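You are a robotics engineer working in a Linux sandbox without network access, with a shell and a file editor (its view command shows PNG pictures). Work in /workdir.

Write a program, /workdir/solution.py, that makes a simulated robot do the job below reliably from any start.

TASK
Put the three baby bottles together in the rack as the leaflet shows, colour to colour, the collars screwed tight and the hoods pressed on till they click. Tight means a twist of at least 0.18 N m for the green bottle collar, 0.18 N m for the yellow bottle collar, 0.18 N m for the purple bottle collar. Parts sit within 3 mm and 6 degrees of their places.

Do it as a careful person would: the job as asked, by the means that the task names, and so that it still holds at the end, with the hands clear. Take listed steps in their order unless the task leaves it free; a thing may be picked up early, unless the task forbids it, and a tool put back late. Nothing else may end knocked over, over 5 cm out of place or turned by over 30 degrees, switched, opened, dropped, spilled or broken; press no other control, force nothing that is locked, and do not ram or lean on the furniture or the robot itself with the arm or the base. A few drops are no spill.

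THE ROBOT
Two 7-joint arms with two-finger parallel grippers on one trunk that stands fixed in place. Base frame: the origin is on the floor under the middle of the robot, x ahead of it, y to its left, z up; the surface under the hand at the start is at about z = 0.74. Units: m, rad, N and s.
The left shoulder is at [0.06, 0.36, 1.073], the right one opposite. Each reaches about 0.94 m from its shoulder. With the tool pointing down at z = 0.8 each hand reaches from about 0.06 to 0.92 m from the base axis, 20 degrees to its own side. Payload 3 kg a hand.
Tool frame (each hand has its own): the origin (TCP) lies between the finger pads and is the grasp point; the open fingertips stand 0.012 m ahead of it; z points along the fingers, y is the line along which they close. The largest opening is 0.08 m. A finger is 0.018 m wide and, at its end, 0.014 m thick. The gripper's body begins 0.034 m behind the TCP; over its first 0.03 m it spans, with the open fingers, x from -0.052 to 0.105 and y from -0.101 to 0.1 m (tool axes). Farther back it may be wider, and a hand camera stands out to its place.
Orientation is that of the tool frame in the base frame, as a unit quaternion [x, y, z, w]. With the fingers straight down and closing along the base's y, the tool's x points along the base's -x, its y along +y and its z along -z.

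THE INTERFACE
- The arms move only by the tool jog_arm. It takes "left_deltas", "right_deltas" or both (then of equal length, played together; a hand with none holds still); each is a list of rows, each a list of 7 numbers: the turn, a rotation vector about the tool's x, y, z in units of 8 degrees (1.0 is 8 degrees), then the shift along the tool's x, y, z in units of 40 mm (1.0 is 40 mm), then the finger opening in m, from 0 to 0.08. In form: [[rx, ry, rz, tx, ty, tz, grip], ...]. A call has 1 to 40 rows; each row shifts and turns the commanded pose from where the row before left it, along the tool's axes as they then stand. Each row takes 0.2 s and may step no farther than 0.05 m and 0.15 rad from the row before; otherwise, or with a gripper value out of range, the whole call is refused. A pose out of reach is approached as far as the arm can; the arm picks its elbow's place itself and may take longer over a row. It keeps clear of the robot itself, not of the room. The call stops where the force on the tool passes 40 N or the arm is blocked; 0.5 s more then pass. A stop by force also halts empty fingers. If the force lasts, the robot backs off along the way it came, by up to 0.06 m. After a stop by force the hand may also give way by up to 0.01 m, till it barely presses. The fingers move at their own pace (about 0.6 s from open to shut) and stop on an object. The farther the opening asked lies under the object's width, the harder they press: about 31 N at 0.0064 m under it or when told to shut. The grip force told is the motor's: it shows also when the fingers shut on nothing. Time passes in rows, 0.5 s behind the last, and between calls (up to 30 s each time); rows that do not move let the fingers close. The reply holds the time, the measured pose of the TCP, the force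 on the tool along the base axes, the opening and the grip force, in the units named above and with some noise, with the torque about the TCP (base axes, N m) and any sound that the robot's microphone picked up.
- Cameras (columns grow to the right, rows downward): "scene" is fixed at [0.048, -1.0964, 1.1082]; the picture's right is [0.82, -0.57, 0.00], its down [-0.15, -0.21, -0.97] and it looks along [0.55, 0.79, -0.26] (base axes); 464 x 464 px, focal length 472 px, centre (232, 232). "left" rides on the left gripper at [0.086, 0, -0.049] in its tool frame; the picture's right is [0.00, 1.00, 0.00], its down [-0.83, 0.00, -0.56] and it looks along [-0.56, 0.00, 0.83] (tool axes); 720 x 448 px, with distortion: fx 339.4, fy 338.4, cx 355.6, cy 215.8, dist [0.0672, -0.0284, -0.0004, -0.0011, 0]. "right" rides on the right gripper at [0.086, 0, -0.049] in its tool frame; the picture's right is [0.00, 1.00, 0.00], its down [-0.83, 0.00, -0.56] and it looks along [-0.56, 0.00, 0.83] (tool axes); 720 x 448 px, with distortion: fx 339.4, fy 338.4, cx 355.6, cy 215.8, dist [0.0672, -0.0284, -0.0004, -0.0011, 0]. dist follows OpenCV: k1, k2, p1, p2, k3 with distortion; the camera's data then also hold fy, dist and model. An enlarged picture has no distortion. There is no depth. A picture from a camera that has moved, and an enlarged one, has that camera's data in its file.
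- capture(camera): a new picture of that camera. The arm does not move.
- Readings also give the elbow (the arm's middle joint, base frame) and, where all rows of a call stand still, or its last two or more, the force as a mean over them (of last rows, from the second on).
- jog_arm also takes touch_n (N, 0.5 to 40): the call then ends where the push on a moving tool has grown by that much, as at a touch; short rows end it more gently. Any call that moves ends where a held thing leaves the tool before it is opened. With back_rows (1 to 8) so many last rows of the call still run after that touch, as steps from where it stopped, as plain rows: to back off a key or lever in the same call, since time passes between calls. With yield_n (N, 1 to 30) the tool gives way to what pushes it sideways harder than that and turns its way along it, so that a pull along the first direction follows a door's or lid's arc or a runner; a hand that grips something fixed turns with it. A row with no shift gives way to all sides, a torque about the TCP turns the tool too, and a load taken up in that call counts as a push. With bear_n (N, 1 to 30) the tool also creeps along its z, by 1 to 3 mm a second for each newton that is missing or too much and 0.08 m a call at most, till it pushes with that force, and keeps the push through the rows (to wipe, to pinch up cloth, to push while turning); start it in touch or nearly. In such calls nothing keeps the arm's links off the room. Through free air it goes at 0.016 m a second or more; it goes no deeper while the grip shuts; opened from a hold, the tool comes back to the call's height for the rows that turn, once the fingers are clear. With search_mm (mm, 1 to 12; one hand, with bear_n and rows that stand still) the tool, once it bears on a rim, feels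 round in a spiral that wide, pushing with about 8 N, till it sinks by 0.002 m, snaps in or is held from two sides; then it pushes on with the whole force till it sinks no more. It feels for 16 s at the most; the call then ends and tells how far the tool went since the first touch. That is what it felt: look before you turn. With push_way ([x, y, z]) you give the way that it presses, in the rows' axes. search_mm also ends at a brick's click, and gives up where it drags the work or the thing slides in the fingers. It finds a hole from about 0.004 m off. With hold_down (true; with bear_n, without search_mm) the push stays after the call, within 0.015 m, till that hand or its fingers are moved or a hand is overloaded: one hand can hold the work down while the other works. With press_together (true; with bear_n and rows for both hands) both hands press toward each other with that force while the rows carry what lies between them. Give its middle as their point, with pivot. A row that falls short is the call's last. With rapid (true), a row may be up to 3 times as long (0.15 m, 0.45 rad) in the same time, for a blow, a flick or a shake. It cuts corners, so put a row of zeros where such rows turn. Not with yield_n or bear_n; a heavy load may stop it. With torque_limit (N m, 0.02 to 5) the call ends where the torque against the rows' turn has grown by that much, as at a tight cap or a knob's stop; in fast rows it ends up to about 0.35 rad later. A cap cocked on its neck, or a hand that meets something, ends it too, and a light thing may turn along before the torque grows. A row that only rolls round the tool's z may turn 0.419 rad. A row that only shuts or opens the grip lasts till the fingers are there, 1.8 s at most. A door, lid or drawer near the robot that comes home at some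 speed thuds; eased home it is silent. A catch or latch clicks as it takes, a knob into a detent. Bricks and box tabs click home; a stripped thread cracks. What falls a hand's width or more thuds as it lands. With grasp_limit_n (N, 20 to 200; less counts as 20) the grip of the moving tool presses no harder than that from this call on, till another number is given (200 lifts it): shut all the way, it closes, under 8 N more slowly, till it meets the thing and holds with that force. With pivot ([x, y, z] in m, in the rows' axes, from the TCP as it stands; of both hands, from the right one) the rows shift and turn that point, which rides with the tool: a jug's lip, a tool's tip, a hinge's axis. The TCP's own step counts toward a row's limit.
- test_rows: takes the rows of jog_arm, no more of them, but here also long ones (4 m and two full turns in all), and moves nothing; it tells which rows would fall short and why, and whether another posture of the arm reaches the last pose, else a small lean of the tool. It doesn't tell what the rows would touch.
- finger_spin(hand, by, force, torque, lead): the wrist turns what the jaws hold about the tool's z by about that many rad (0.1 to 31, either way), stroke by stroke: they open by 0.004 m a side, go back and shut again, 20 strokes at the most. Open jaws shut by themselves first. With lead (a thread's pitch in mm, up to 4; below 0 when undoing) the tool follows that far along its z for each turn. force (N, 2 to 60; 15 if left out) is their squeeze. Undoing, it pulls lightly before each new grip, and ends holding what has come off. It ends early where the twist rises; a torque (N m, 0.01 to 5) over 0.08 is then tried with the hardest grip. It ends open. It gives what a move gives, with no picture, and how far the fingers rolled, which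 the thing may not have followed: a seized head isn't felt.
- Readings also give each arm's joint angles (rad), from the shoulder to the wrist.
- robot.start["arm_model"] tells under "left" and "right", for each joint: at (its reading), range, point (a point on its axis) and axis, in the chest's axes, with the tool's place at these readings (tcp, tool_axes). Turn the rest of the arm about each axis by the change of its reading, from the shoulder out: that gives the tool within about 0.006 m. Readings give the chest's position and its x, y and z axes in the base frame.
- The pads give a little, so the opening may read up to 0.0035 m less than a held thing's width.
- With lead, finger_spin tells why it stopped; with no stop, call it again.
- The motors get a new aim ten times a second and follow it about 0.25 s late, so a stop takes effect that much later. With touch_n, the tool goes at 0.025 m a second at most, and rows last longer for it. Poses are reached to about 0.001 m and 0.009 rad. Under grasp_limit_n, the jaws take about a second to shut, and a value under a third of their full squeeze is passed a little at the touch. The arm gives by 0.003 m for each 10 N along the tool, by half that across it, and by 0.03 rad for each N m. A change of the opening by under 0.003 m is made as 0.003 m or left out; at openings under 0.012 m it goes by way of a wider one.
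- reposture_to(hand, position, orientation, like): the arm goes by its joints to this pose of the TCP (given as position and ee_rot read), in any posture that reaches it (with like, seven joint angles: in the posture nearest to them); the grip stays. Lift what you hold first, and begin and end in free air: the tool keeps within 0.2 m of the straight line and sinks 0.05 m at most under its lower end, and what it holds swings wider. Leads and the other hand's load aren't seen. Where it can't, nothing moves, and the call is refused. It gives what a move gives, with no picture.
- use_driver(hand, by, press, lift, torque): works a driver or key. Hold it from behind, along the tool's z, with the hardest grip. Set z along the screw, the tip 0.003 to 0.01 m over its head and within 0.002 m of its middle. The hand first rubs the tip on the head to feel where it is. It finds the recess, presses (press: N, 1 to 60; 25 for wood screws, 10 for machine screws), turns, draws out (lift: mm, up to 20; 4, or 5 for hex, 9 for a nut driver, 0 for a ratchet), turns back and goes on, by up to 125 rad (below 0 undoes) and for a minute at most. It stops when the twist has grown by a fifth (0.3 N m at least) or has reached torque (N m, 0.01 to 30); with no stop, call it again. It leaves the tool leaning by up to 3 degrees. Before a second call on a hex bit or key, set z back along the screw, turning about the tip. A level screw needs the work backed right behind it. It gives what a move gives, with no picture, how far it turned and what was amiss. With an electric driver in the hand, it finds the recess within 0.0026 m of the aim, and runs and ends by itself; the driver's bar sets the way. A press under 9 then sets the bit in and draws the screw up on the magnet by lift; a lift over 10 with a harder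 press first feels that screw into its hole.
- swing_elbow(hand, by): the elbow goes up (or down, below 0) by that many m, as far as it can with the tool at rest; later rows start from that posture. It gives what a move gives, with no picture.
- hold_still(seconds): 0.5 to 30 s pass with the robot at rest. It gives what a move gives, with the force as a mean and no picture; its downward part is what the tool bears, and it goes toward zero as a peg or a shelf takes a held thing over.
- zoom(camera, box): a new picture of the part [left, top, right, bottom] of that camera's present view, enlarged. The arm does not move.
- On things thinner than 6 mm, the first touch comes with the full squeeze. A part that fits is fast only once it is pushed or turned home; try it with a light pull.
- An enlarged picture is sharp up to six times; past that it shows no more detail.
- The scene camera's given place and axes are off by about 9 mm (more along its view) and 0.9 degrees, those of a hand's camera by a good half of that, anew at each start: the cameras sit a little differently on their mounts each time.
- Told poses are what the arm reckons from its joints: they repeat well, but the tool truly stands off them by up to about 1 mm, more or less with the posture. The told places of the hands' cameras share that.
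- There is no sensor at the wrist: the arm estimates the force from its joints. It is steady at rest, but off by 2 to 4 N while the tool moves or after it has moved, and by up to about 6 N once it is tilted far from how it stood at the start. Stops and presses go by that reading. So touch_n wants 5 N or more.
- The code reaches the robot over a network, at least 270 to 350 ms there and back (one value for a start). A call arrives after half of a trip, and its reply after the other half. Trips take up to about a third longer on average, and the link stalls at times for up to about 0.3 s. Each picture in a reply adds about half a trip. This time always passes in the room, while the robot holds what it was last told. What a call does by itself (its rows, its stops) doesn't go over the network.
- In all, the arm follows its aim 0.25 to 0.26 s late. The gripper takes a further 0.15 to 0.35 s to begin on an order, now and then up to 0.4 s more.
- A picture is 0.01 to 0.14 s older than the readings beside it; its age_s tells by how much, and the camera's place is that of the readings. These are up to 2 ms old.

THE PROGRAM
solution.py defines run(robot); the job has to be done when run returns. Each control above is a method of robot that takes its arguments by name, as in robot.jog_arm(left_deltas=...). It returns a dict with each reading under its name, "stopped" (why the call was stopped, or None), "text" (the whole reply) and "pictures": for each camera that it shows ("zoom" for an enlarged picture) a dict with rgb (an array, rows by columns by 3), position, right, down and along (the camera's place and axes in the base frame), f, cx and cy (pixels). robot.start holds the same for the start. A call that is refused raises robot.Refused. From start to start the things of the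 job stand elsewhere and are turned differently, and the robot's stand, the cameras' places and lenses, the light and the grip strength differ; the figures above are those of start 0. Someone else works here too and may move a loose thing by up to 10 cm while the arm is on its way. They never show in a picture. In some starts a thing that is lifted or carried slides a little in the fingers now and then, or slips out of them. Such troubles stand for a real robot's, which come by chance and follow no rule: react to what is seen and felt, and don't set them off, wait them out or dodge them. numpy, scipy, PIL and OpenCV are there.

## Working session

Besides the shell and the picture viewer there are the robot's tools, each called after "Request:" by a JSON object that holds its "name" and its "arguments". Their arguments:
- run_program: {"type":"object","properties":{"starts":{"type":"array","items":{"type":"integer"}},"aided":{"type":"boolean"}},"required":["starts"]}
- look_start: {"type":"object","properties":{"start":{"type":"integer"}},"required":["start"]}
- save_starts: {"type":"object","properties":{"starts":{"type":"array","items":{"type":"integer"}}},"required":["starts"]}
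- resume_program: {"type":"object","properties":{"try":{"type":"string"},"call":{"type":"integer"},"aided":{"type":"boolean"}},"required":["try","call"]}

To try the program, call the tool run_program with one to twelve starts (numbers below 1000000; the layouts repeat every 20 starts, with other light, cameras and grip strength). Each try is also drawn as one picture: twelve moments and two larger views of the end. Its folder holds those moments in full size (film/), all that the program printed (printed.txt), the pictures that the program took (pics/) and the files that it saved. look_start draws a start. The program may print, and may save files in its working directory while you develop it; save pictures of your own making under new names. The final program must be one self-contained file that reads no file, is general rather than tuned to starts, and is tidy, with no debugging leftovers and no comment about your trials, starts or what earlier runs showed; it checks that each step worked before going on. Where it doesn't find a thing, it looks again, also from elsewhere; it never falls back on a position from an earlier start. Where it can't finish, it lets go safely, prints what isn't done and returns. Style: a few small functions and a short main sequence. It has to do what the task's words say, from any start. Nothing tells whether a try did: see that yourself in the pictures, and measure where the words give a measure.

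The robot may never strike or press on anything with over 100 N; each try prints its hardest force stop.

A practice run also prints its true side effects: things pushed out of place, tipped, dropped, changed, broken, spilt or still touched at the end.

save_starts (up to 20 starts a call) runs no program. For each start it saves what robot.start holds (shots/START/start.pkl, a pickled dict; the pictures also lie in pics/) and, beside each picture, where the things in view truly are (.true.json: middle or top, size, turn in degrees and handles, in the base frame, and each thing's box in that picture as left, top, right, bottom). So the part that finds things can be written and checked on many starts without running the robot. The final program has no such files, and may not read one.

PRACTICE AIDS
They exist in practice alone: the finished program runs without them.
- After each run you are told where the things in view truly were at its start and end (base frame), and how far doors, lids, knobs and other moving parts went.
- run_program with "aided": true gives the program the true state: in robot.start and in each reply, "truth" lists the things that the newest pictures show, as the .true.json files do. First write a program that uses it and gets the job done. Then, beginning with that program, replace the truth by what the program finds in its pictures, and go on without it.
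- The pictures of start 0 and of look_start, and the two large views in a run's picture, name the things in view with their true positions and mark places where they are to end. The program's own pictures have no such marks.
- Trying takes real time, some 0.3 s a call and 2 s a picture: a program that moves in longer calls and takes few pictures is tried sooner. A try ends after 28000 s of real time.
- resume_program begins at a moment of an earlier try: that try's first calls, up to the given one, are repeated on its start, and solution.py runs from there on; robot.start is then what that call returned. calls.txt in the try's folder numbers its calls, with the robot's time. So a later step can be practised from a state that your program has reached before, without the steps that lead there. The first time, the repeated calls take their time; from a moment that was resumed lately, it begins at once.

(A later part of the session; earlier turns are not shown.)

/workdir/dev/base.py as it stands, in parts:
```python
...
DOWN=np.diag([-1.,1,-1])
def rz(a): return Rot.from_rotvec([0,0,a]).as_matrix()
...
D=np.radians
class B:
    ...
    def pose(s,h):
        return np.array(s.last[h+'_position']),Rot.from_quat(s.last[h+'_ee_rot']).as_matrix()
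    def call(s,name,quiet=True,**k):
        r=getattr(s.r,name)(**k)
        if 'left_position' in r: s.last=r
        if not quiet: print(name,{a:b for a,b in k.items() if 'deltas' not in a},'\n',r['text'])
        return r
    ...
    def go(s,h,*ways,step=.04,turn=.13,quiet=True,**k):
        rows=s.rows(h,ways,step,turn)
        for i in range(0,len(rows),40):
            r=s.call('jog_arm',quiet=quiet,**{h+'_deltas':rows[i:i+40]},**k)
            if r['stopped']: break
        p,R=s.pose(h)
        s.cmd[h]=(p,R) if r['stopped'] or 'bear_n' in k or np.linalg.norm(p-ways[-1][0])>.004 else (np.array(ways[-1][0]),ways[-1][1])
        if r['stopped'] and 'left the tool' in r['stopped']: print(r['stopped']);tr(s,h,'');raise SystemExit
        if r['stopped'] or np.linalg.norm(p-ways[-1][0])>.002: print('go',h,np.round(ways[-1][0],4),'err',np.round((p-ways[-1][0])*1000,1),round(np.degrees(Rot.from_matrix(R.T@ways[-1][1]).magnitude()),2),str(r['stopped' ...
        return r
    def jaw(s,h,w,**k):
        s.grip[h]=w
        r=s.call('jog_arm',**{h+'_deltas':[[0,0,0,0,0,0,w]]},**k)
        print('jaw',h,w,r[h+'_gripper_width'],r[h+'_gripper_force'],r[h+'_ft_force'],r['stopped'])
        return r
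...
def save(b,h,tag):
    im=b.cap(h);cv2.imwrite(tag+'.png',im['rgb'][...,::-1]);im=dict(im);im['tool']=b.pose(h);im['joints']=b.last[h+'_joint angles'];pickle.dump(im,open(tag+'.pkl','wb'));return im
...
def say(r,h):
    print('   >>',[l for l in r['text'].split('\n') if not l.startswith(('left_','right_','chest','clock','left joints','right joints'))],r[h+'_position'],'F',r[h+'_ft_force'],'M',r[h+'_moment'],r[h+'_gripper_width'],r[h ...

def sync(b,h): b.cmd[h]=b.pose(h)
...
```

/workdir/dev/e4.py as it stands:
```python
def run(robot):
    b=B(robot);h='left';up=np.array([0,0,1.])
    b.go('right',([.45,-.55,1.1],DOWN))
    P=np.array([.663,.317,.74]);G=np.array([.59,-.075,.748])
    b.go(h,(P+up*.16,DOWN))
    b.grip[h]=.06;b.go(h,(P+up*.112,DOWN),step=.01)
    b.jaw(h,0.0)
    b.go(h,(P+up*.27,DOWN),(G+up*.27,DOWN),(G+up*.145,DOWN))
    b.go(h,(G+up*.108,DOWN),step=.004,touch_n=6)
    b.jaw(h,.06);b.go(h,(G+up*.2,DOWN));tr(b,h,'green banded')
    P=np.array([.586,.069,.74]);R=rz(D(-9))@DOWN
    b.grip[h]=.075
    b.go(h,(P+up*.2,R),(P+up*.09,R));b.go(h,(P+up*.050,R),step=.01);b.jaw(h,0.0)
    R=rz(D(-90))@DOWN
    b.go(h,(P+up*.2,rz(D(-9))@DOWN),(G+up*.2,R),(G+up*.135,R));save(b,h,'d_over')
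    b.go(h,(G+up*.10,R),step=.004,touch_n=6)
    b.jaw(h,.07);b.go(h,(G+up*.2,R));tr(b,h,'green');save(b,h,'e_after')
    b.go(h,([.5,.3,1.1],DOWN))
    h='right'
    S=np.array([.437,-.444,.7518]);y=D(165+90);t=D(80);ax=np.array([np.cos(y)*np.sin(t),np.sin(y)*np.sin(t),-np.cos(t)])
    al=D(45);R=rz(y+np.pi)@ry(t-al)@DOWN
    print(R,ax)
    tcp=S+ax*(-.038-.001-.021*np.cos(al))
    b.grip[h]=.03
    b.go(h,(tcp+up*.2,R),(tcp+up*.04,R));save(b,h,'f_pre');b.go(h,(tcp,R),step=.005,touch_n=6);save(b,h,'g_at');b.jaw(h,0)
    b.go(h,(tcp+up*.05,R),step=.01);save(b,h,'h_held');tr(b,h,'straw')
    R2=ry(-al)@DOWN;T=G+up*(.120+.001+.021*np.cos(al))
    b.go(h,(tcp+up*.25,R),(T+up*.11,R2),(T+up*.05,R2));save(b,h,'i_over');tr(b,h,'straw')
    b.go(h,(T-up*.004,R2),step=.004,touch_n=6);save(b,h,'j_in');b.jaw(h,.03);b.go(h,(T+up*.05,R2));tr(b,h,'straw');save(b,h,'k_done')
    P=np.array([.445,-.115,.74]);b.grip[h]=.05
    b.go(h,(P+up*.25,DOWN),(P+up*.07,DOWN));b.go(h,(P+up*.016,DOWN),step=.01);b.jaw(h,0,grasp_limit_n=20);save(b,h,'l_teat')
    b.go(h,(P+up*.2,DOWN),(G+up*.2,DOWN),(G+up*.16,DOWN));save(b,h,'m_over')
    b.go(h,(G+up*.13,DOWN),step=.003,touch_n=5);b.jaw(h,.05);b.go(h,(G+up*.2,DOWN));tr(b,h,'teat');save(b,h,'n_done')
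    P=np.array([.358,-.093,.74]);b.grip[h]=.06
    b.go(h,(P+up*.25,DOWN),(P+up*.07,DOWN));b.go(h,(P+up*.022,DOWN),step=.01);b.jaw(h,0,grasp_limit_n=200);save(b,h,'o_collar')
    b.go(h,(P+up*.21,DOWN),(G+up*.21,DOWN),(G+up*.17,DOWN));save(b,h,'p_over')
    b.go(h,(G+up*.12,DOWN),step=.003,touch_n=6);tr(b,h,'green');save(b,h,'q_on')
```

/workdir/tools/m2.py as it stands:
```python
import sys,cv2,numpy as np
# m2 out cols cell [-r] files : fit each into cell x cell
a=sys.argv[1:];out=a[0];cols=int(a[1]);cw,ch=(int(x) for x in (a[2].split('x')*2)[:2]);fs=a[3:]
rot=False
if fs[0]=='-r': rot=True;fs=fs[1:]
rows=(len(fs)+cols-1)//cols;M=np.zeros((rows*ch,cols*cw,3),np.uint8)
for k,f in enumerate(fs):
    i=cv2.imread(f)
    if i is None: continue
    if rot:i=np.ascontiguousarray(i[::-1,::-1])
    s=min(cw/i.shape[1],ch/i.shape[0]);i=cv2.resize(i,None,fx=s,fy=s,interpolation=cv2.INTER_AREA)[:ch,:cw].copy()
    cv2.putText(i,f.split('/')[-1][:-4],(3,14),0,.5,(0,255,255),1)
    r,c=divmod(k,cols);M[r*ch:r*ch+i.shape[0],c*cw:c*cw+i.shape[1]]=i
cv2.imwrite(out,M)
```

View /workdir/view/a.png

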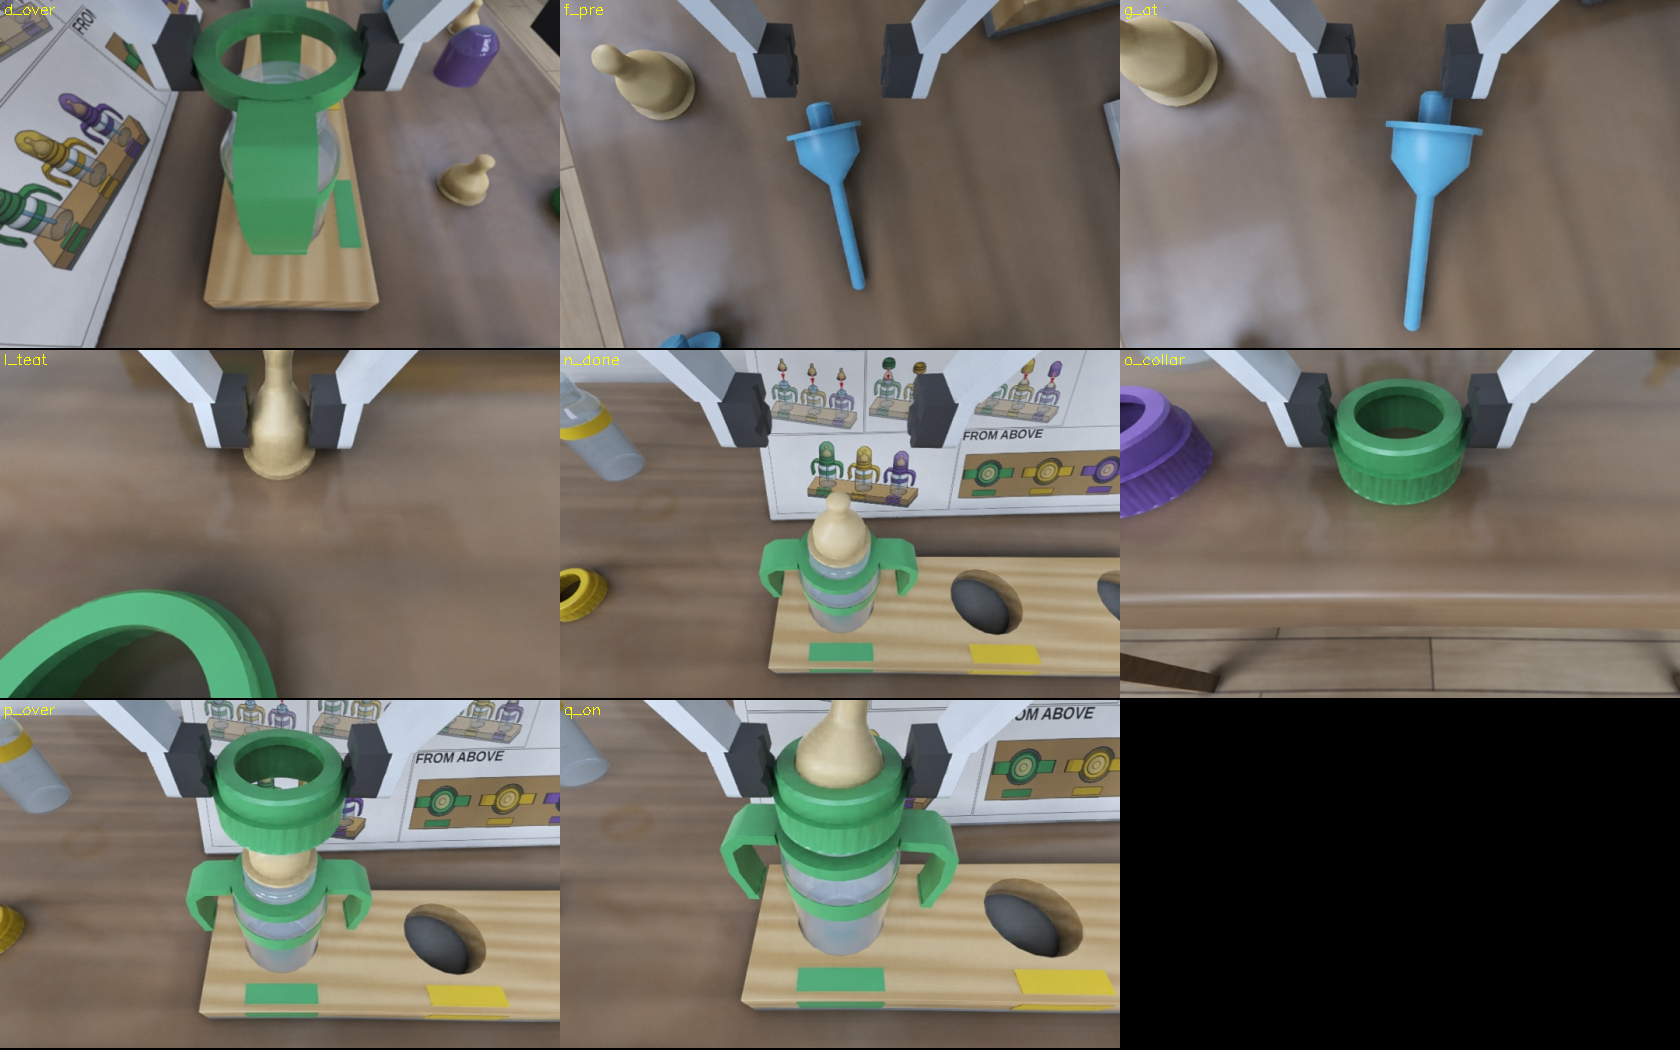

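```bash
cd /workdir
cat > dev/e6.py <<'E'
def T(b,h):
    r=b.call('capture',camera=h)
    print('  TRUTH',[(t['name'][-6:],t['centre'],t['yaw'],t['tilt']) for t in r.get('truth',[]) if np.hypot(t['centre'][0]-.59,t['centre'][1]+.075)<.03])
def run(robot):
    b=B(robot);h='right';b.grip[h]=0
    T(b,h)
    for i in range(3):
        r=b.call('jog_arm',right_deltas=[[0,0,1.5,0,0,0,0]]*2,bear_n=4,torque_limit=.25);say(r,h);T(b,h)
    for i in range(4):
        r=b.call('finger_spin',hand=h,by=4,force=20,torque=.25,lead=3.3);say(r,h);T(b,h);print(r['right_joint angles'])
E
cat dev/base.py dev/e6.py > solution.py
```

```text
(no output)
```

Request:
{"name": "resume_program", "arguments": {"try": "runs/008_start0", "call": 57, "aided": true}}

```text
start 0: the program ran to its end; ended at 202 s after 15 calls; force stops 0; side effects: none; picture: runs/009_start0/film.png
truly, at the start (base frame, m): green banded baby bottle middle [0.663, 0.317, 0.799], turned 114.0 degrees; green handle ring middle [0.586, 0.069, 0.765], turned 171.0 degrees; vent straw middle [0.346, -0.535, 0.752], turned -177.0 degrees; bottle teat middle [0.445, -0.115, 0.759], turned 170.0 degrees; yellow banded baby bottle middle [0.787, 0.221, 0.799], turned 149.0 degrees; yellow handle ring middle [0.404, 0.239, 0.765], turned 3.0 degrees; vent straw middle [0.734, -0.488, 0.752], turned 50.0 degrees; bottle teat middle [0.359, -0.359, 0.759], turned -69.0 degrees; purple banded baby bottle middle [0.45, 0.024, 0.799], turned -173.0 degrees; purple handle ring middle [0.41, 0.13, 0.765], turned -25.0 degrees; vent straw middle [0.437, -0.444, 0.752], turned 165.0 degrees; bottle teat middle [0.48, -0.278, 0.759], turned 55.0 degrees; green bottle collar middle [0.358, -0.093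, 0.75], turned 122.0 degrees; green bottle hood middle [0.635, -0.678, 0.764], turned 49.0 degrees; yellow bottle collar middle [0.606, 0.181, 0.75], turned 172.0 degrees; yellow bottle hood middle [0.464, -0.561, 0.764], turned 70.0 degrees
truly, at the end (base frame, m): green banded baby bottle middle [0.59, -0.076, 0.807], turned -15.0 degrees; green handle ring middle [0.591, -0.076, 0.827], turned -41.0 degrees; vent straw middle [0.346, -0.535, 0.752], turned -177.0 degrees; bottle teat middle [0.59, -0.077, 0.885], turned 31.0 degrees; yellow banded baby bottle middle [0.787, 0.221, 0.799], turned 149.0 degrees; yellow handle ring middle [0.404, 0.239, 0.765], turned 3.0 degrees; vent straw middle [0.734, -0.488, 0.752], turned 50.0 degrees; bottle teat middle [0.359, -0.359, 0.759], turned -69.0 degrees; purple banded baby bottle middle [0.45, 0.024, 0.799], turned -173.0 degrees; purple handle ring middle [0.41, 0.13, 0.765], turned -25.0 degrees; vent straw middle [0.446, -0.451, 0.752], turned 162.0 degrees; bottle teat middle [0.48, -0.278, 0.759], turned 55.0 degrees; green bottle collar middle [0.59, -0.076, 0.865], turned -146.0 degrees; green bottle hood middle [0.635, -0.678, 0.764], turned 49.0 degrees; yellow bottle collar middle [0.606, 0.181, 0.75], turned 172.0 degrees; yellow bottle hood middle [0.464, -0.561, 0.764], turned 70.0 degrees
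0.807], 113.0, 0), ('e ring', [0.59, -0.075, 0.827], 87.0, 0), ('e teat', [0.592, -0.077, 0.887], 174.0, 12), ('collar', [0.591, -0.075, 0.869], 122.0, 0)]
   >> [] [0.5904, -0.0753, 0.8806] F [0.8, 1.2, 5.6] M [-0.23, 0.0, 0.01] 0.0467 31.0 106.6
  TRUTH [('bottle', [0.591, -0.075, 0.807], 101.0, 0), ('e ring', [0.591, -0.075, 0.827], 74.0, 0), ('e teat', [0.592, -0.078, 0.887], 152.0, 12), ('collar', [0.591, -0.076, 0.869], 98.0, 0)]
   >> [] [0.5903, -0.0753, 0.8805] F [0.3, 0.9, 3.2] M [-0.18, -0.01, -0.08] 0.0467 31.5 108.3
  TRUTH [('bottle', [0.591, -0.076, 0.807], 100.0, 0), ('e ring', [0.591, -0.075, 0.827], 73.0, 0), ('e teat', [0.591, -0.075, 0.885], 148.0, 0), ('collar', [0.591, -0.076, 0.869], 74.0, 0)]
   >> [] [0.5902, -0.0751, 0.8803] F [0.9, 1.7, 3.6] M [-0.29, 0.01, -0.03] 0.0467 30.9 110.3
  TRUTH [('bottle', [0.591, -0.076, 0.807], 99.0, 0), ('e ring', [0.591, -0.075, 0.827], 72.0, 0), ('e teat', [0.591, -0.075, 0.885], 147.0, 0), ('collar', [0.591, -0.076, 0.868], 50.0, 0)]
   >> ['fingers rolled: 3.997', 'strokes: 3'] [0.5905, -0.0756, 0.8797] F [-1.4, 0.5, 0.4] M [-0.01, -0.14, -0.11] 0.0709 0.0 139.0
  TRUTH [('bottle', [0.59, -0.075, 0.807], -42.0, 0), ('e ring', [0.59, -0.075, 0.827], -69.0, 0), ('e teat', [0.59, -0.076, 0.885], 6.0, 0), ('collar', [0.59, -0.075, 0.868], -179.0, 0)]
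[-0.183, 0.539, 0.705, 2.009, -0.508, 0.763, -0.202]
   >> ['fingers rolled: 3.997', 'strokes: 3'] [0.59, -0.0746, 0.8791] F [-0.1, 0.5, 0.2] M [-0.11, -0.08, -0.03] 0.0709 0.0 160.5
  TRUTH [('bottle', [0.591, -0.076, 0.807], -130.0, 0), ('e ring', [0.591, -0.077, 0.827], -156.0, 0), ('e teat', [0.591, -0.077, 0.885], -83.0, 0), ('collar', [0.591, -0.076, 0.866], -48.0, 0)]
[0.506, 0.419, -0.01, 2.028, -0.005, 0.691, 0.302]
   >> ['fingers rolled: 3.997', 'strokes: 3'] [0.5894, -0.0738, 0.8786] F [-0.1, 1.0, 0.7] M [-0.16, -0.06, 0.02] 0.0709 0.1 181.8
  TRUTH [('bottle', [0.591, -0.074, 0.807], 54.0, 0), ('e ring', [0.591, -0.074, 0.827], 28.0, 0), ('e teat', [0.592, -0.075, 0.885], 99.0, 0), ('collar', [0.591, -0.074, 0.866], 83.0, 0)]
[0.778, 0.44, -0.29, 2.021, 0.175, 0.703, 1.026]
   >> ['fingers rolled: 3.997', 'strokes: 2'] [0.5887, -0.0753, 0.878] F [-0.7, 1.3, -1.4] M [-0.22, 0.01, -0.05] 0.0709 0.0 201.7
  TRUTH [('bottle', [0.59, -0.076, 0.807], -15.0, 0), ('e ring', [0.591, -0.076, 0.827], -41.0, 0), ('e teat', [0.59, -0.077, 0.885], 31.0, 0), ('collar', [0.59, -0.076, 0.865], -146.0, 0)]
[0.791, 0.436, -0.302, 2.032, 0.194, 0.695, 1.845]
```

```bash
cd /workdir; cat $(ls -d runs/*/ | tail -1)printed.txt | head -12
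```

```text
  TRUTH [('bottle', [0.59, -0.075, 0.807], 113.0, 0), ('e ring', [0.59, -0.075, 0.827], 87.0, 0), ('e teat', [0.592, -0.077, 0.887], 174.0, 12), ('collar', [0.591, -0.075, 0.869], 122.0, 0)]
   >> [] [0.5904, -0.0753, 0.8806] F [0.8, 1.2, 5.6] M [-0.23, 0.0, 0.01] 0.0467 31.0 106.6
  TRUTH [('bottle', [0.591, -0.075, 0.807], 101.0, 0), ('e ring', [0.591, -0.075, 0.827], 74.0, 0), ('e teat', [0.592, -0.078, 0.887], 152.0, 12), ('collar', [0.591, -0.076, 0.869], 98.0, 0)]
   >> [] [0.5903, -0.0753, 0.8805] F [0.3, 0.9, 3.2] M [-0.18, -0.01, -0.08] 0.0467 31.5 108.3
  TRUTH [('bottle', [0.591, -0.076, 0.807], 100.0, 0), ('e ring', [0.591, -0.075, 0.827], 73.0, 0), ('e teat', [0.591, -0.075, 0.885], 148.0, 0), ('collar', [0.591, -0.076, 0.869], 74.0, 0)]
   >> [] [0.5902, -0.0751, 0.8803] F [0.9, 1.7, 3.6] M [-0.29, 0.01, -0.03] 0.0467 30.9 110.3
  TRUTH [('bottle', [0.591, -0.076, 0.807], 99.0, 0), ('e ring', [0.591, -0.075, 0.827], 72.0, 0), ('e teat', [0.591, -0.075, 0.885], 147.0, 0), ('collar', [0.591, -0.076, 0.868], 50.0, 0)]
   >> ['fingers rolled: 3.997', 'strokes: 3'] [0.5905, -0.0756, 0.8797] F [-1.4, 0.5, 0.4] M [-0.01, -0.14, -0.11] 0.0709 0.0 139.0
  TRUTH [('bottle', [0.59, -0.075, 0.807], -42.0, 0), ('e ring', [0.59, -0.075, 0.827], -69.0, 0), ('e teat', [0.59, -0.076, 0.885], 6.0, 0), ('collar', [0.59, -0.075, 0.868], -179.0, 0)]
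[-0.183, 0.539, 0.705, 2.009, -0.508, 0.763, -0.202]
   >> ['fingers rolled: 3.997', 'strokes: 3'] [0.59, -0.0746, 0.8791] F [-0.1, 0.5, 0.2] M [-0.11, -0.08, -0.03] 0.0709 0.0 160.5
  TRUTH [('bottle', [0.591, -0.076, 0.807], -130.0, 0), ('e ring', [0.591, -0.077, 0.827], -156.0, 0), ('e teat', [0.591, -0.077, 0.885], -83.0, 0), ('collar', [0.591, -0.076, 0.866], -48.0, 0)]
```

```bash
cd /workdir
python3 - <<'E'
s=open('/workdir/dev/e4.py').read()
i=s.index("    h='right'")
s="def run(robot):\n    b=B(robot);up=np.array([0,0,1.]);G=np.array([.59,-.075,.748])\n"+s[i:].replace("y=D(165+90)","y=D(-91.6)").replace("    print(R,ax)\n","")
s=s.replace("b.grip[h]=.06\n","b.grip[h]=.06\n").replace("(P+up*.022,DOWN)","(P+up*.0245,DOWN)")
open('/workdir/dev/e7.py','w').write(s)
E
cat dev/base.py dev/e7.py > solution.py
```

```text
(no output)
```

Request:
{"name": "resume_program", "arguments": {"try": "runs/008_start0", "call": 20, "aided": true}}

```text
start 0: the program ran to its end; ended at 104 s after 37 calls; force stops 0; side effects: bb collar green is still touched; picture: runs/010_start0/film.png
truly, at the start (base frame, m): green banded baby bottle middle [0.663, 0.317, 0.799], turned 114.0 degrees; green handle ring middle [0.586, 0.069, 0.765], turned 171.0 degrees; vent straw middle [0.346, -0.535, 0.752], turned -177.0 degrees; bottle teat middle [0.445, -0.115, 0.759], turned 170.0 degrees; yellow banded baby bottle middle [0.787, 0.221, 0.799], turned 149.0 degrees; yellow handle ring middle [0.404, 0.239, 0.765], turned 3.0 degrees; vent straw middle [0.734, -0.488, 0.752], turned 50.0 degrees; bottle teat middle [0.359, -0.359, 0.759], turned -69.0 degrees; purple banded baby bottle middle [0.45, 0.024, 0.799], turned -173.0 degrees; purple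 handle ring middle [0.41, 0.13, 0.765], turned -25.0 degrees; vent straw middle [0.437, -0.444, 0.752], turned 165.0 degrees; bottle teat middle [0.48, -0.278, 0.759], turned 55.0 degrees; green bottle collar middle [0.358, -0.093, 0.75], turned 122.0 degrees; green bottle hood middle [0.635, -0.678, 0.764], turned 49.0 degrees; yellow bottle collar middle [0.606, 0.181, 0.75], turned 172.0 degrees; yellow bottle hood middle [0.464, -0.561, 0.764], turned 70.0 degrees
truly, at the end (base frame, m): green banded baby bottle middle [0.591, -0.076, 0.807], turned 113.0 degrees; green handle ring middle [0.591, -0.077, 0.827], turned 89.0 degrees; vent straw middle [0.346, -0.535, 0.752], turned -177.0 degrees; bottle teat middle [0.59, -0.076, 0.887], turned 161.0 degrees; yellow banded baby bottle middle [0.787, 0.221, 0.799], turned 149.0 degrees; yellow handle ring middle [0.404, 0.239, 0.765], turned 3.0 degrees; vent straw middle [0.734, -0.488, 0.752], turned 50.0 degrees; bottle teat middle [0.359, -0.359, 0.759], turned -69.0 degrees; purple banded baby bottle middle [0.45, 0.024, 0.799], turned -173.0 degrees; purple handle ring middle [0.41, 0.13, 0.765], turned -25.0 degrees; vent straw middle [0.591, -0.077, 0.83], turned 35.0 degrees; bottle teat middle [0.48, -0.278, 0.759], turned 55.0 degrees; green bottle collar middle [0.591, -0.076, 0.869], turned 122.0 degrees; green bottle hood middle [0.635, -0.678, 0.764], turned 49.0 degrees; yellow bottle collar middle [0.606, 0.181, 0.75], turned 172.0 degrees; yellow bottle hood middle [0.464, -0.561, 0.764], turned 70.0 degrees
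go right [ 0.4385 -0.391   0.8012] err [-1.2 -1.7  0. ] 0.26 None F [2.3, 0.7, -0.1] w 0.0302 t 47.3
go right [ 0.4385 -0.391   0.7612] err [-0.6 -1.6  1.2] 0.26 None F [2.8, 1.9, 0.0] w 0.0302 t 50.6
jaw right 0 0.0108 31.0 [2.8, 1.5, 0.3] None
go right [ 0.4385 -0.391   0.8112] err [-1.5 -2.3  0.6] 0.26 None F [0.3, 0.8, -1.2] w 0.0108 t 54.6
  TRUTH [([0.346, -0.535, 0.752], -177.0, 80), ([0.734, -0.488, 0.752], 50.0, 80), ([0.435, -0.445, 0.801], 164.0, 80)]
go right [ 0.59   -0.075   0.9338] err [-0.5 -1.6  2. ] 0.21 None F [1.5, 0.3, -0.4] w 0.0108 t 61.1
  TRUTH [([0.346, -0.535, 0.752], -177.0, 80), ([0.734, -0.488, 0.752], 50.0, 80), ([0.591, -0.077, 0.883], 34.0, 0)]
go right [ 0.59   -0.075   0.8798] err [-0.3 -2.   2.9] 0.21 None F [1.7, 2.1, 4.4] w 0.0108 t 65.8
jaw right 0.03 0.0298 0.1 [1.7, 1.3, 4.1] None
go right [ 0.59   -0.075   0.9338] err [-0.4 -2.   2.3] 0.12 None F [0.6, 1.4, -0.3] w 0.0298 t 69.0
  TRUTH [([0.346, -0.535, 0.752], -177.0, 80), ([0.734, -0.488, 0.752], 50.0, 80), ([0.59, -0.076, 0.83], 34.0, 0)]
go right [ 0.445 -0.115  0.81 ] err [-0.1 -1.5  2.1] 0.16 None F [-0.2, 0.7, 0.3] w 0.05 t 73.3
jaw right 0 0.0207 14.7 [-1.4, 0.2, 0.3] None
go right [ 0.59  -0.075  0.908] err [-0.4 -1.5  2.4] 0.23 None F [-0.3, 1.2, -0.1] w 0.0203 t 81.3
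go right [ 0.59  -0.075  0.878] err [-0.7 -1.1 18.2] 0.11 stopped in row 7 (right hand): the force on the tool changed F [-1.0, 0.2, 0.9] w 0.0203 t 84.1
jaw right 0.05 0.0503 0.0 [-1.1, 1.3, -0.9] None
  TRUTH [([0.591, -0.074, 0.887], 158.0, 0), ([0.359, -0.359, 0.759], -69.0, 0), ([0.48, -0.278, 0.759], 55.0, 0)]
jaw right 0 0.0422 31.3 [-0.3, 0.2, 0.4] None
go right [ 0.59  -0.075  0.868] err [ 0.6 -0.9 15. ] 0.11 stopped in row 14 (right hand): the force on the tool change F [0.7, 1.8, 0.4] w 0.0422 t 103.3
  TRUTH [([0.591, -0.076, 0.807], 113.0, 0), ([0.591, -0.077, 0.827], 89.0, 0), ([0.591, -0.076, 0.869], 122.0, 0), ([0.635, -0.678, 0.764], 49.0, 0)]
```

```bash
cd /workdir; cd $(ls -d runs/*/ | tail -1); pwd; tail -3 calls.txt; python3 ../../tools/m2.py ../../view/a.png 3 560x350 -r g_at.png h_held.png i_over.png j_in.png o_collar.png q_on.png
```

```text
/workdir/runs/010_start0
55 103.3 s jog_arm
56 103.7 s capture
57 104.1 s capture
```

View /workdir/view/a.png

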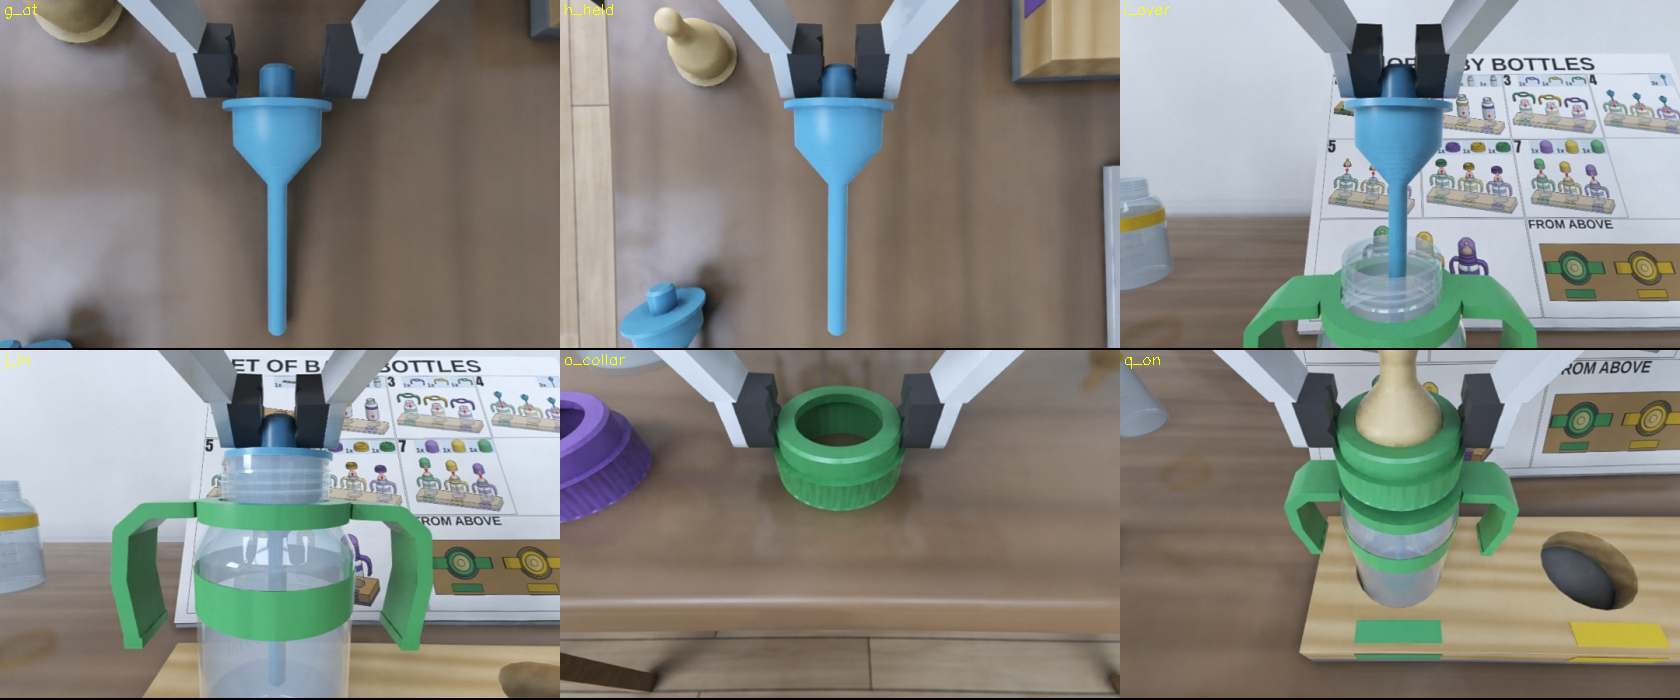

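```bash
cd /workdir
cat > dev/e6.py <<'E'
def T(b,h):
    r=b.call('capture',camera=h)
    return [(t['name'][-6:],t['centre'][2],t['yaw']) for t in r.get('truth',[]) if np.hypot(t['centre'][0]-.59,t['centre'][1]+.075)<.03 and t['name'][-4:] in('ttle','ring','llar')]
def short(r,h):
    return [l[:90] for l in r['text'].split('\n') if not l.startswith(('left_','right_','chest','clock','left joints','right joints'))],r[h+'_position'][2],r[h+'_ft_force'][2],r[h+'_moment'][2],round(np.degrees(Rot.from_matrix(Rot.from_quat(r[h+'_ee_rot']).as_matrix()@DOWN.T).as_rotvec()[2]),1),r[h+'_gripper_force']
def run(robot):
    b=B(robot);h='right';b.grip[h]=0
    print(T(b,h))
    def back(a):
        b.jaw(h,.055);sync(b,h);p,R=b.cmd[h];b.go(h,(p,rz(a/2)@R),(p,rz(a)@R));b.jaw(h,0)
    back(D(90))
    for k in range(5):
        for i in range(3):
            r=b.call('jog_arm',right_deltas=[[0,0,1.25,0,0,0,0]]*6,bear_n=20,torque_limit=.25);print(*short(r,h),T(b,h))
            if r['stopped']: return
        back(D(180))
E
cat dev/base.py dev/e6.py > solution.py
```

```text
(no output)
```

Request:
{"name": "resume_program", "arguments": {"try": "runs/010_start0", "call": 57, "aided": true}}

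```text
start 0: the program ran to its end; ended at 114 s after 6 calls; force stops 0; side effects: bb collar green is still touched; picture: runs/011_start0/film.png
truly, at the start (base frame, m): green banded baby bottle middle [0.663, 0.317, 0.799], turned 114.0 degrees; green handle ring middle [0.586, 0.069, 0.765], turned 171.0 degrees; vent straw middle [0.346, -0.535, 0.752], turned -177.0 degrees; bottle teat middle [0.445, -0.115, 0.759], turned 170.0 degrees; yellow banded baby bottle middle [0.787, 0.221, 0.799], turned 149.0 degrees; yellow handle ring middle [0.404, 0.239, 0.765], turned 3.0 degrees; vent straw middle [0.734, -0.488, 0.752], turned 50.0 degrees; bottle teat middle [0.359, -0.359, 0.759], turned -69.0 degrees; purple banded baby bottle middle [0.45, 0.024, 0.799], turned -173.0 degrees; purple handle ring middle [0.41, 0.13, 0.765], turned -25.0 degrees; vent straw middle [0.437, -0.444, 0.752], turned 165.0 degrees; bottle teat middle [0.48, -0.278, 0.759], turned 55.0 degrees; green bottle collar middle [0.358, -0.093, 0.75], turned 122.0 degrees; green bottle hood middle [0.635, -0.678, 0.764], turned 49.0 degrees; yellow bottle collar middle [0.606, 0.181, 0.75], turned 172.0 degrees; yellow bottle hood middle [0.464, -0.561, 0.764], turned 70.0 degrees
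truly, at the end (base frame, m): green banded baby bottle middle [0.591, -0.075, 0.807], turned 112.0 degrees; green handle ring middle [0.592, -0.074, 0.827], turned 90.0 degrees; vent straw middle [0.346, -0.535, 0.752], turned -177.0 degrees; bottle teat middle [0.592, -0.075, 0.886], turned 142.0 degrees; yellow banded baby bottle middle [0.787, 0.221, 0.799], turned 149.0 degrees; yellow handle ring middle [0.404, 0.239, 0.765], turned 3.0 degrees; vent straw middle [0.734, -0.488, 0.752], turned 50.0 degrees; bottle teat middle [0.359, -0.359, 0.759], turned -69.0 degrees; purple banded baby bottle middle [0.45, 0.024, 0.799], turned -173.0 degrees; purple handle ring middle [0.41, 0.13, 0.765], turned -25.0 degrees; vent straw middle [0.591, -0.075, 0.831], turned 17.0 degrees; bottle teat middle [0.48, -0.278, 0.759], turned 55.0 degrees; green bottle collar middle [0.591, -0.075, 0.871], turned 102.0 degrees; green bottle hood middle [0.635, -0.678, 0.764], turned 49.0 degrees; yellow bottle collar middle [0.606, 0.181, 0.75], turned 172.0 degrees; yellow bottle hood middle [0.464, -0.561, 0.764], turned 70.0 degrees
[('bottle', 0.807, 113.0), ('e ring', 0.827, 90.0), ('collar', 0.879, 122.0)]
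jaw right 0.055 0.0553 0.0 [0.0, 0.3, 0.6] None
jaw right 0 0.0414 31.2 [-1.1, 0.9, 0.3] None
['stopped in row 4 (right hand): the torque grew by the amount asked; the commanded pose is '] 0.8902 3.6 -0.08 66.7 31.2 [('bottle', 0.807, 112.0), ('e ring', 0.827, 90.0), ('collar', 0.871, 102.0)]
```

```bash
cd /workdir; python3 - <<'E'
s=open('/workdir/dev/e6.py').read()
s=s.replace("    back(D(90))\n","    r=b.call('jog_arm',right_deltas=[[0,0,0,0,0,0,0]]*5,bear_n=10,search_mm=3);say(r,h);print(T(b,h))\n    b.jaw(h,.055);sync(b,h);b.go(h,([.5905,-.075,.8835],DOWN));back(D(90))\n")
s=s.replace("torque_limit=.25","torque_limit=.35")
open('/workdir/dev/e6.py','w').write(s)
E
cat dev/base.py dev/e6.py > solution.py
```

```text
(no output)
```

Request:
{"name": "resume_program", "arguments": {"try": "runs/010_start0", "call": 57, "aided": true}}

```text
start 0: the program ran to its end; ended at 176 s after 30 calls; force stops 0; side effects: bb handles green is still touched; bb collar green is still touched; bb teat0 is still touched; picture: runs/012_start0/film.png
truly, at the start (base frame, m): green banded baby bottle middle [0.663, 0.317, 0.799], turned 114.0 degrees; green handle ring middle [0.586, 0.069, 0.765], turned 171.0 degrees; vent straw middle [0.346, -0.535, 0.752], turned -177.0 degrees; bottle teat middle [0.445, -0.115, 0.759], turned 170.0 degrees; yellow banded baby bottle middle [0.787, 0.221, 0.799], turned 149.0 degrees; yellow handle ring middle [0.404, 0.239, 0.765], turned 3.0 degrees; vent straw middle [0.734, -0.488, 0.752], turned 50.0 degrees; bottle teat middle [0.359, -0.359, 0.759], turned -69.0 degrees; purple banded baby bottle middle [0.45, 0.024, 0.799], turned -173.0 degrees; purple handle ring middle [0.41, 0.13, 0.765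], turned -25.0 degrees; vent straw middle [0.437, -0.444, 0.752], turned 165.0 degrees; bottle teat middle [0.48, -0.278, 0.759], turned 55.0 degrees; green bottle collar middle [0.358, -0.093, 0.75], turned 122.0 degrees; green bottle hood middle [0.635, -0.678, 0.764], turned 49.0 degrees; yellow bottle collar middle [0.606, 0.181, 0.75], turned 172.0 degrees; yellow bottle hood middle [0.464, -0.561, 0.764], turned 70.0 degrees
truly, at the end (base frame, m): green banded baby bottle middle [0.592, -0.074, 0.806], turned 122.0 degrees; green handle ring middle [0.592, -0.074, 0.826], turned 51.0 degrees; vent straw middle [0.346, -0.535, 0.752], turned -177.0 degrees; bottle teat middle [0.593, -0.074, 0.883], turned 99.0 degrees; yellow banded baby bottle middle [0.787, 0.221, 0.799], turned 149.0 degrees; yellow handle ring middle [0.404, 0.239, 0.765], turned 3.0 degrees; vent straw middle [0.734, -0.488, 0.752], turned 50.0 degrees; bottle teat middle [0.359, -0.359, 0.759], turned -69.0 degrees; purple banded baby bottle middle [0.45, 0.024, 0.799], turned -173.0 degrees; purple handle ring middle [0.41, 0.13, 0.765], turned -25.0 degrees; vent straw middle [0.593, -0.074, 0.829], turned 28.0 degrees; bottle teat middle [0.48, -0.278, 0.759], turned 55.0 degrees; green bottle collar middle [0.592, -0.074, 0.864], turned 20.0 degrees; green bottle hood middle [0.635, -0.678, 0.764], turned 49.0 degrees; yellow bottle collar middle [0.606, 0.181, 0.75], turned 172.0 degrees; yellow bottle hood middle [0.464, -0.561, 0.764], turned 70.0 degrees
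[('bottle', 0.807, 113.0), ('e ring', 0.827, 90.0), ('collar', 0.879, 122.0)]
   >> ['the right tool went since the first touch: [-0.0013, -0.0002, 0.0]'] [0.5892, -0.0755, 0.8831] F [0.2, 0.2, 7.5] M [-0.31, -0.23, 0.01] 0.0422 31.1 122.3
[('bottle', 0.807, 117.0), ('e ring', 0.827, 93.0), ('collar', 0.869, 121.0)]
jaw right 0.055 0.0553 0.1 [-1.6, 0.7, -0.7] None
go right [ 0.5905 -0.075   0.8835] err [-1.1 -0.5 -3.4] 0.81 None F [0.4, 0.4, 0.7] w 0.0553 t 125.7
jaw right 0.055 0.0553 0.1 [0.3, 0.4, 0.7] None
jaw right 0 0.0467 30.5 [0.0, 0.4, -0.7] None
[] 0.8788 18.7 0.03 31.3 31.2 [('bottle', 0.807, 116.0), ('e ring', 0.827, 92.0), ('collar', 0.868, 61.0)]
[] 0.8781 20.1 0.08 -29.0 31.1 [('bottle', 0.807, 116.0), ('e ring', 0.827, 92.0), ('collar', 0.868, 1.0)]
[] 0.8771 16.3 -0.05 -88.7 30.8 [('bottle', 0.807, 116.0), ('e ring', 0.827, 91.0), ('collar', 0.867, -59.0)]
jaw right 0.055 0.0547 0.1 [-0.4, 1.5, -1.2] None
go right [ 0.5913 -0.0742  0.8773] err [-2.  -0.6 -8.8] 0.4 None F [-0.3, 1.0, 3.3] w 0.0547 t 148.3
jaw right 0 0.0469 30.6 [0.9, 1.5, 2.4] None
[] 0.8686 18.7 0.05 31.0 31.2 [('bottle', 0.807, 120.0), ('e ring', 0.827, 95.0), ('collar', 0.867, -113.0)]
[] 0.8682 17.6 -0.14 -28.8 31.3 [('bottle', 0.807, 120.0), ('e ring', 0.827, 94.0), ('collar', 0.866, -173.0)]
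[] 0.8678 20.4 -0.08 -89.0 30.5 [('bottle', 0.807, 119.0), ('e ring', 0.827, 93.0), ('collar', 0.866, 127.0)]
jaw right 0.055 0.0549 0.1 [0.4, 1.0, 0.3] None
go right [ 0.5906 -0.0762  0.8688] err [-0.2  1.4 -6.4] 0.23 None F [2.6, -0.7, 9.5] w 0.0549 t 166.7
jaw right 0 0.0464 31.0 [-0.1, -0.1, 12.5] None
[] 0.8624 19.3 -0.04 31.2 30.9 [('bottle', 0.806, 121.0), ('e ring', 0.825, 99.0), ('collar', 0.864, 74.0)]
['stopped in row 6 (right hand): the torque grew by the amount asked; the commanded pose is '] 0.8634 5.2 -0.05 -23.3 30.8 [('bottle', 0.806, 122.0), ('e ring', 0.826, 51.0), ('collar', 0.864, 20.0)]
```

```bash
cd /workdir
cat > dev/e6.py <<'E'
def T(b,h):
    r=b.call('capture',camera=h)
    return [(t['centre'][2],t['yaw']) for t in r.get('truth',[]) if np.hypot(t['centre'][0]-.59,t['centre'][1]+.075)<.03 and t['name'][-4:] in('ttle','ring','llar')]
def short(r,h):
    return *[l[:60] for l in r['text'].split('\n') if not l.startswith(('left_','right_','chest','clock','left joints','right joints'))],r[h+'_position'][2],r[h+'_ft_force'][2],r[h+'_moment'][2],round(float(np.degrees(Rot.from_matrix(Rot.from_quat(r[h+'_ee_rot']).as_matrix()@DOWN.T).as_rotvec()[2])),1),r[h+'_gripper_width']
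def run(robot):
    b=B(robot);h='right';b.grip[h]=0;up=np.array([0,0,1.])
    b.call('jog_arm',right_deltas=[[0,0,0,0,0,-.003/.04,0]]);b.jaw(h,.055);sync(b,h)
    P=np.array([.5905,-.075,.8835])
    b.go(h,(P,DOWN));p,R=b.pose(h);b.cmd[h]=(p,R);b.go(h,(P,DOWN))
    for k in range(4):
        b.go(h,(P,rz(D(0))@DOWN),(P,rz(D(90))@DOWN));b.jaw(h,0);a=90
        n=2 if k<2 else 9
        r=b.go(h,(P-up*.006,rz(D(a))@DOWN),step=.003);print('push',*short(r,h))
        for i in range(n):
            a-=180/n
            if r[h+'_ft_force'][2]<21: P=P-up*.0033/2/n
            r=b.go(h,(P-up*.006,rz(D(a))@DOWN));print(*short(r,h),T(b,h))
        b.go(h,(P,rz(D(a))@DOWN));b.jaw(h,.055)
E
sed -i 's/^        if r\[.stopped.\] or np.linalg.norm(p-ways\[-1\]\[0\])>.002/        if r["stopped"] or np.linalg.norm(p-ways[-1][0])>.012/; s/>.004 else (np.array/>.012 else (np.array/; s/^        print(.jaw.,h/        if w==0: print("jaw",h/' dev/base.py
cat dev/base.py dev/e6.py > solution.py
```

```text
(no output)
```

Request:
{"name": "resume_program", "arguments": {"try": "runs/012_start0", "call": 60, "aided": true}}

```text
start 0: the program ran to its end; ended at 223 s after 68 calls; force stops 0; side effects: none; picture: runs/013_start0/film.png
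truly, at the start (base frame, m): green banded baby bottle middle [0.663, 0.317, 0.799], turned 114.0 degrees; green handle ring middle [0.586, 0.069, 0.765], turned 171.0 degrees; vent straw middle [0.346, -0.535, 0.752], turned -177.0 degrees; bottle teat middle [0.445, -0.115, 0.759], turned 170.0 degrees; yellow banded baby bottle middle [0.787, 0.221, 0.799], turned 149.0 degrees; yellow handle ring middle [0.404, 0.239, 0.765], turned 3.0 degrees; vent straw middle [0.734, -0.488, 0.752], turned 50.0 degrees; bottle teat middle [0.359, -0.359, 0.759], turned -69.0 degrees; purple banded baby bottle middle [0.45, 0.024, 0.799], turned -173.0 degrees; purple handle ring middle [0.41, 0.13, 0.765], turned -25.0 degrees; vent straw middle [0.437, -0.444, 0.752], turned 165.0 degrees; bottle teat middle [0.48, -0.278, 0.759], turned 55.0 degrees; green bottle collar middle [0.358, -0.093, 0.75], turned 122.0 degrees; green bottle hood middle [0.635, -0.678, 0.764], turned 49.0 degrees; yellow bottle collar middle [0.606, 0.181, 0.75], turned 172.0 degrees; yellow bottle hood middle [0.464, -0.561, 0.764], turned 70.0 degrees
truly, at the end (base frame, m): green banded baby bottle middle [0.591, -0.076, 0.807], turned 123.0 degrees; green handle ring middle [0.591, -0.076, 0.827], turned 93.0 degrees; vent straw middle [0.346, -0.535, 0.752], turned -177.0 degrees; bottle teat middle [0.591, -0.076, 0.887], turned 175.0 degrees; yellow banded baby bottle middle [0.787, 0.221, 0.799], turned 149.0 degrees; yellow handle ring middle [0.404, 0.239, 0.765], turned 3.0 degrees; vent straw middle [0.734, -0.488, 0.752], turned 50.0 degrees; bottle teat middle [0.359, -0.359, 0.759], turned -69.0 degrees; purple banded baby bottle middle [0.45, 0.024, 0.799], turned -173.0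 degrees; purple handle ring middle [0.41, 0.13, 0.765], turned -25.0 degrees; vent straw middle [0.591, -0.076, 0.83], turned 55.0 degrees; bottle teat middle [0.48, -0.278, 0.759], turned 55.0 degrees; green bottle collar middle [0.591, -0.076, 0.863], turned 136.0 degrees; green bottle hood middle [0.635, -0.678, 0.764], turned 49.0 degrees; yellow bottle collar middle [0.606, 0.181, 0.75], turned 172.0 degrees; yellow bottle hood middle [0.464, -0.561, 0.764], turned 70.0 degrees
jaw right 0 0.0422 30.5 [-0.1, 1.7, -0.3] None
push 0.8839 13.6 -0.03 90.3 0.0422
0.8831 14.4 -0.06 0.2 0.0422 [(0.807, 117.0), (0.827, 93.0), (0.868, 32.0)]
0.8824 13.6 0.0 -89.5 0.0422 [(0.807, 116.0), (0.827, 92.0), (0.867, -58.0)]
jaw right 0 0.042 30.6 [1.2, 1.4, 2.2] None
push 0.8817 13.3 -0.07 90.0 0.042
0.8812 13.9 -0.1 0.3 0.042 [(0.807, 119.0), (0.828, 91.0), (0.867, -144.0)]
0.88 14.2 0.07 -89.5 0.042 [(0.807, 119.0), (0.827, 91.0), (0.866, 127.0)]
jaw right 0 0.0454 30.8 [-0.8, 0.8, -1.7] None
push 0.8784 11.9 0.02 90.4 0.0454
0.878 11.1 0.02 70.4 0.0454 [(0.807, 126.0), (0.827, 97.0), (0.866, 116.0)]
0.8776 10.6 0.01 50.6 0.0454 [(0.807, 126.0), (0.827, 97.0), (0.865, 96.0)]
0.8774 8.8 0.02 30.0 0.0454 [(0.807, 125.0), (0.827, 97.0), (0.865, 76.0)]
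0.8772 9.3 0.08 10.1 0.0454 [(0.807, 125.0), (0.827, 97.0), (0.865, 56.0)]
0.877 10.5 0.05 -9.8 0.0454 [(0.807, 125.0), (0.827, 97.0), (0.865, 36.0)]
0.8767 11.4 -0.07 -29.5 0.0454 [(0.807, 125.0), (0.827, 96.0), (0.865, 16.0)]
0.8766 10.8 -0.03 -49.6 0.0454 [(0.807, 125.0), (0.827, 96.0), (0.865, -4.0)]
0.8763 11.0 0.01 -69.6 0.0454 [(0.807, 125.0), (0.827, 96.0), (0.864, -24.0)]
0.8762 11.4 -0.09 -89.8 0.0454 [(0.807, 125.0), (0.827, 96.0), (0.864, -44.0)]
jaw right 0 0.0454 31.1 [-0.2, 1.4, 0.1] None
push 0.8758 11.9 -0.12 89.8 0.0454
0.8759 11.0 0.03 70.5 0.0454 [(0.807, 124.0), (0.827, 96.0), (0.864, -64.0)]
0.8756 11.0 -0.09 50.2 0.0454 [(0.807, 124.0), (0.827, 96.0), (0.864, -84.0)]
0.8754 12.2 -0.08 30.1 0.0454 [(0.807, 124.0), (0.827, 95.0), (0.864, -104.0)]
0.8753 12.4 -0.02 10.1 0.0454 [(0.807, 124.0), (0.827, 95.0), (0.864, -124.0)]
0.8751 12.0 0.1 -9.9 0.0454 [(0.807, 123.0), (0.827, 95.0), (0.863, -144.0)]
0.8749 10.3 -0.14 -29.9 0.0454 [(0.807, 123.0), (0.827, 95.0), (0.863, -164.0)]
0.8744 12.9 -0.1 -49.8 0.0454 [(0.807, 123.0), (0.827, 95.0), (0.863, 176.0)]
0.8743 11.4 -0.17 -70.0 0.0454 [(0.807, 123.0), (0.827, 95.0), (0.863, 155.0)]
0.8738 13.7 0.03 -89.8 0.0454 [(0.807, 123.0), (0.827, 93.0), (0.863, 136.0)]
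```

```bash
cd /workdir; tail -1 runs/013_start0/calls.txt; python3 - <<'E'
s=open('/workdir/dev/e6.py').read()
i=s.index('def run')
s=s[:i]+'''def run(robot):
    b=B(robot);h='right';b.grip[h]=0.055;up=np.array([0,0,1.])
    P=np.array([.5908,-.0757,.8775])
    b.go(h,(P,DOWN),(P,rz(D(90))@DOWN));b.jaw(h,0);a=90
    r=b.go(h,(P-up*.009,rz(D(a))@DOWN),step=.003);print('push',*short(r,h))
    for i in range(22):
        a-=8
        r=b.go(h,(P-up*.009,rz(D(a))@DOWN));print(*short(r,h),T(b,h))
    print(*short(b.go(h,(P,rz(D(a))@DOWN)),h));b.jaw(h,.055);print(T(b,h));save(b,h,'done')
'''
open('/workdir/dev/e8.py','w').write(s)
E
cat dev/base.py dev/e8.py > solution.py
```

```text
128 223.2 s jog_arm
```

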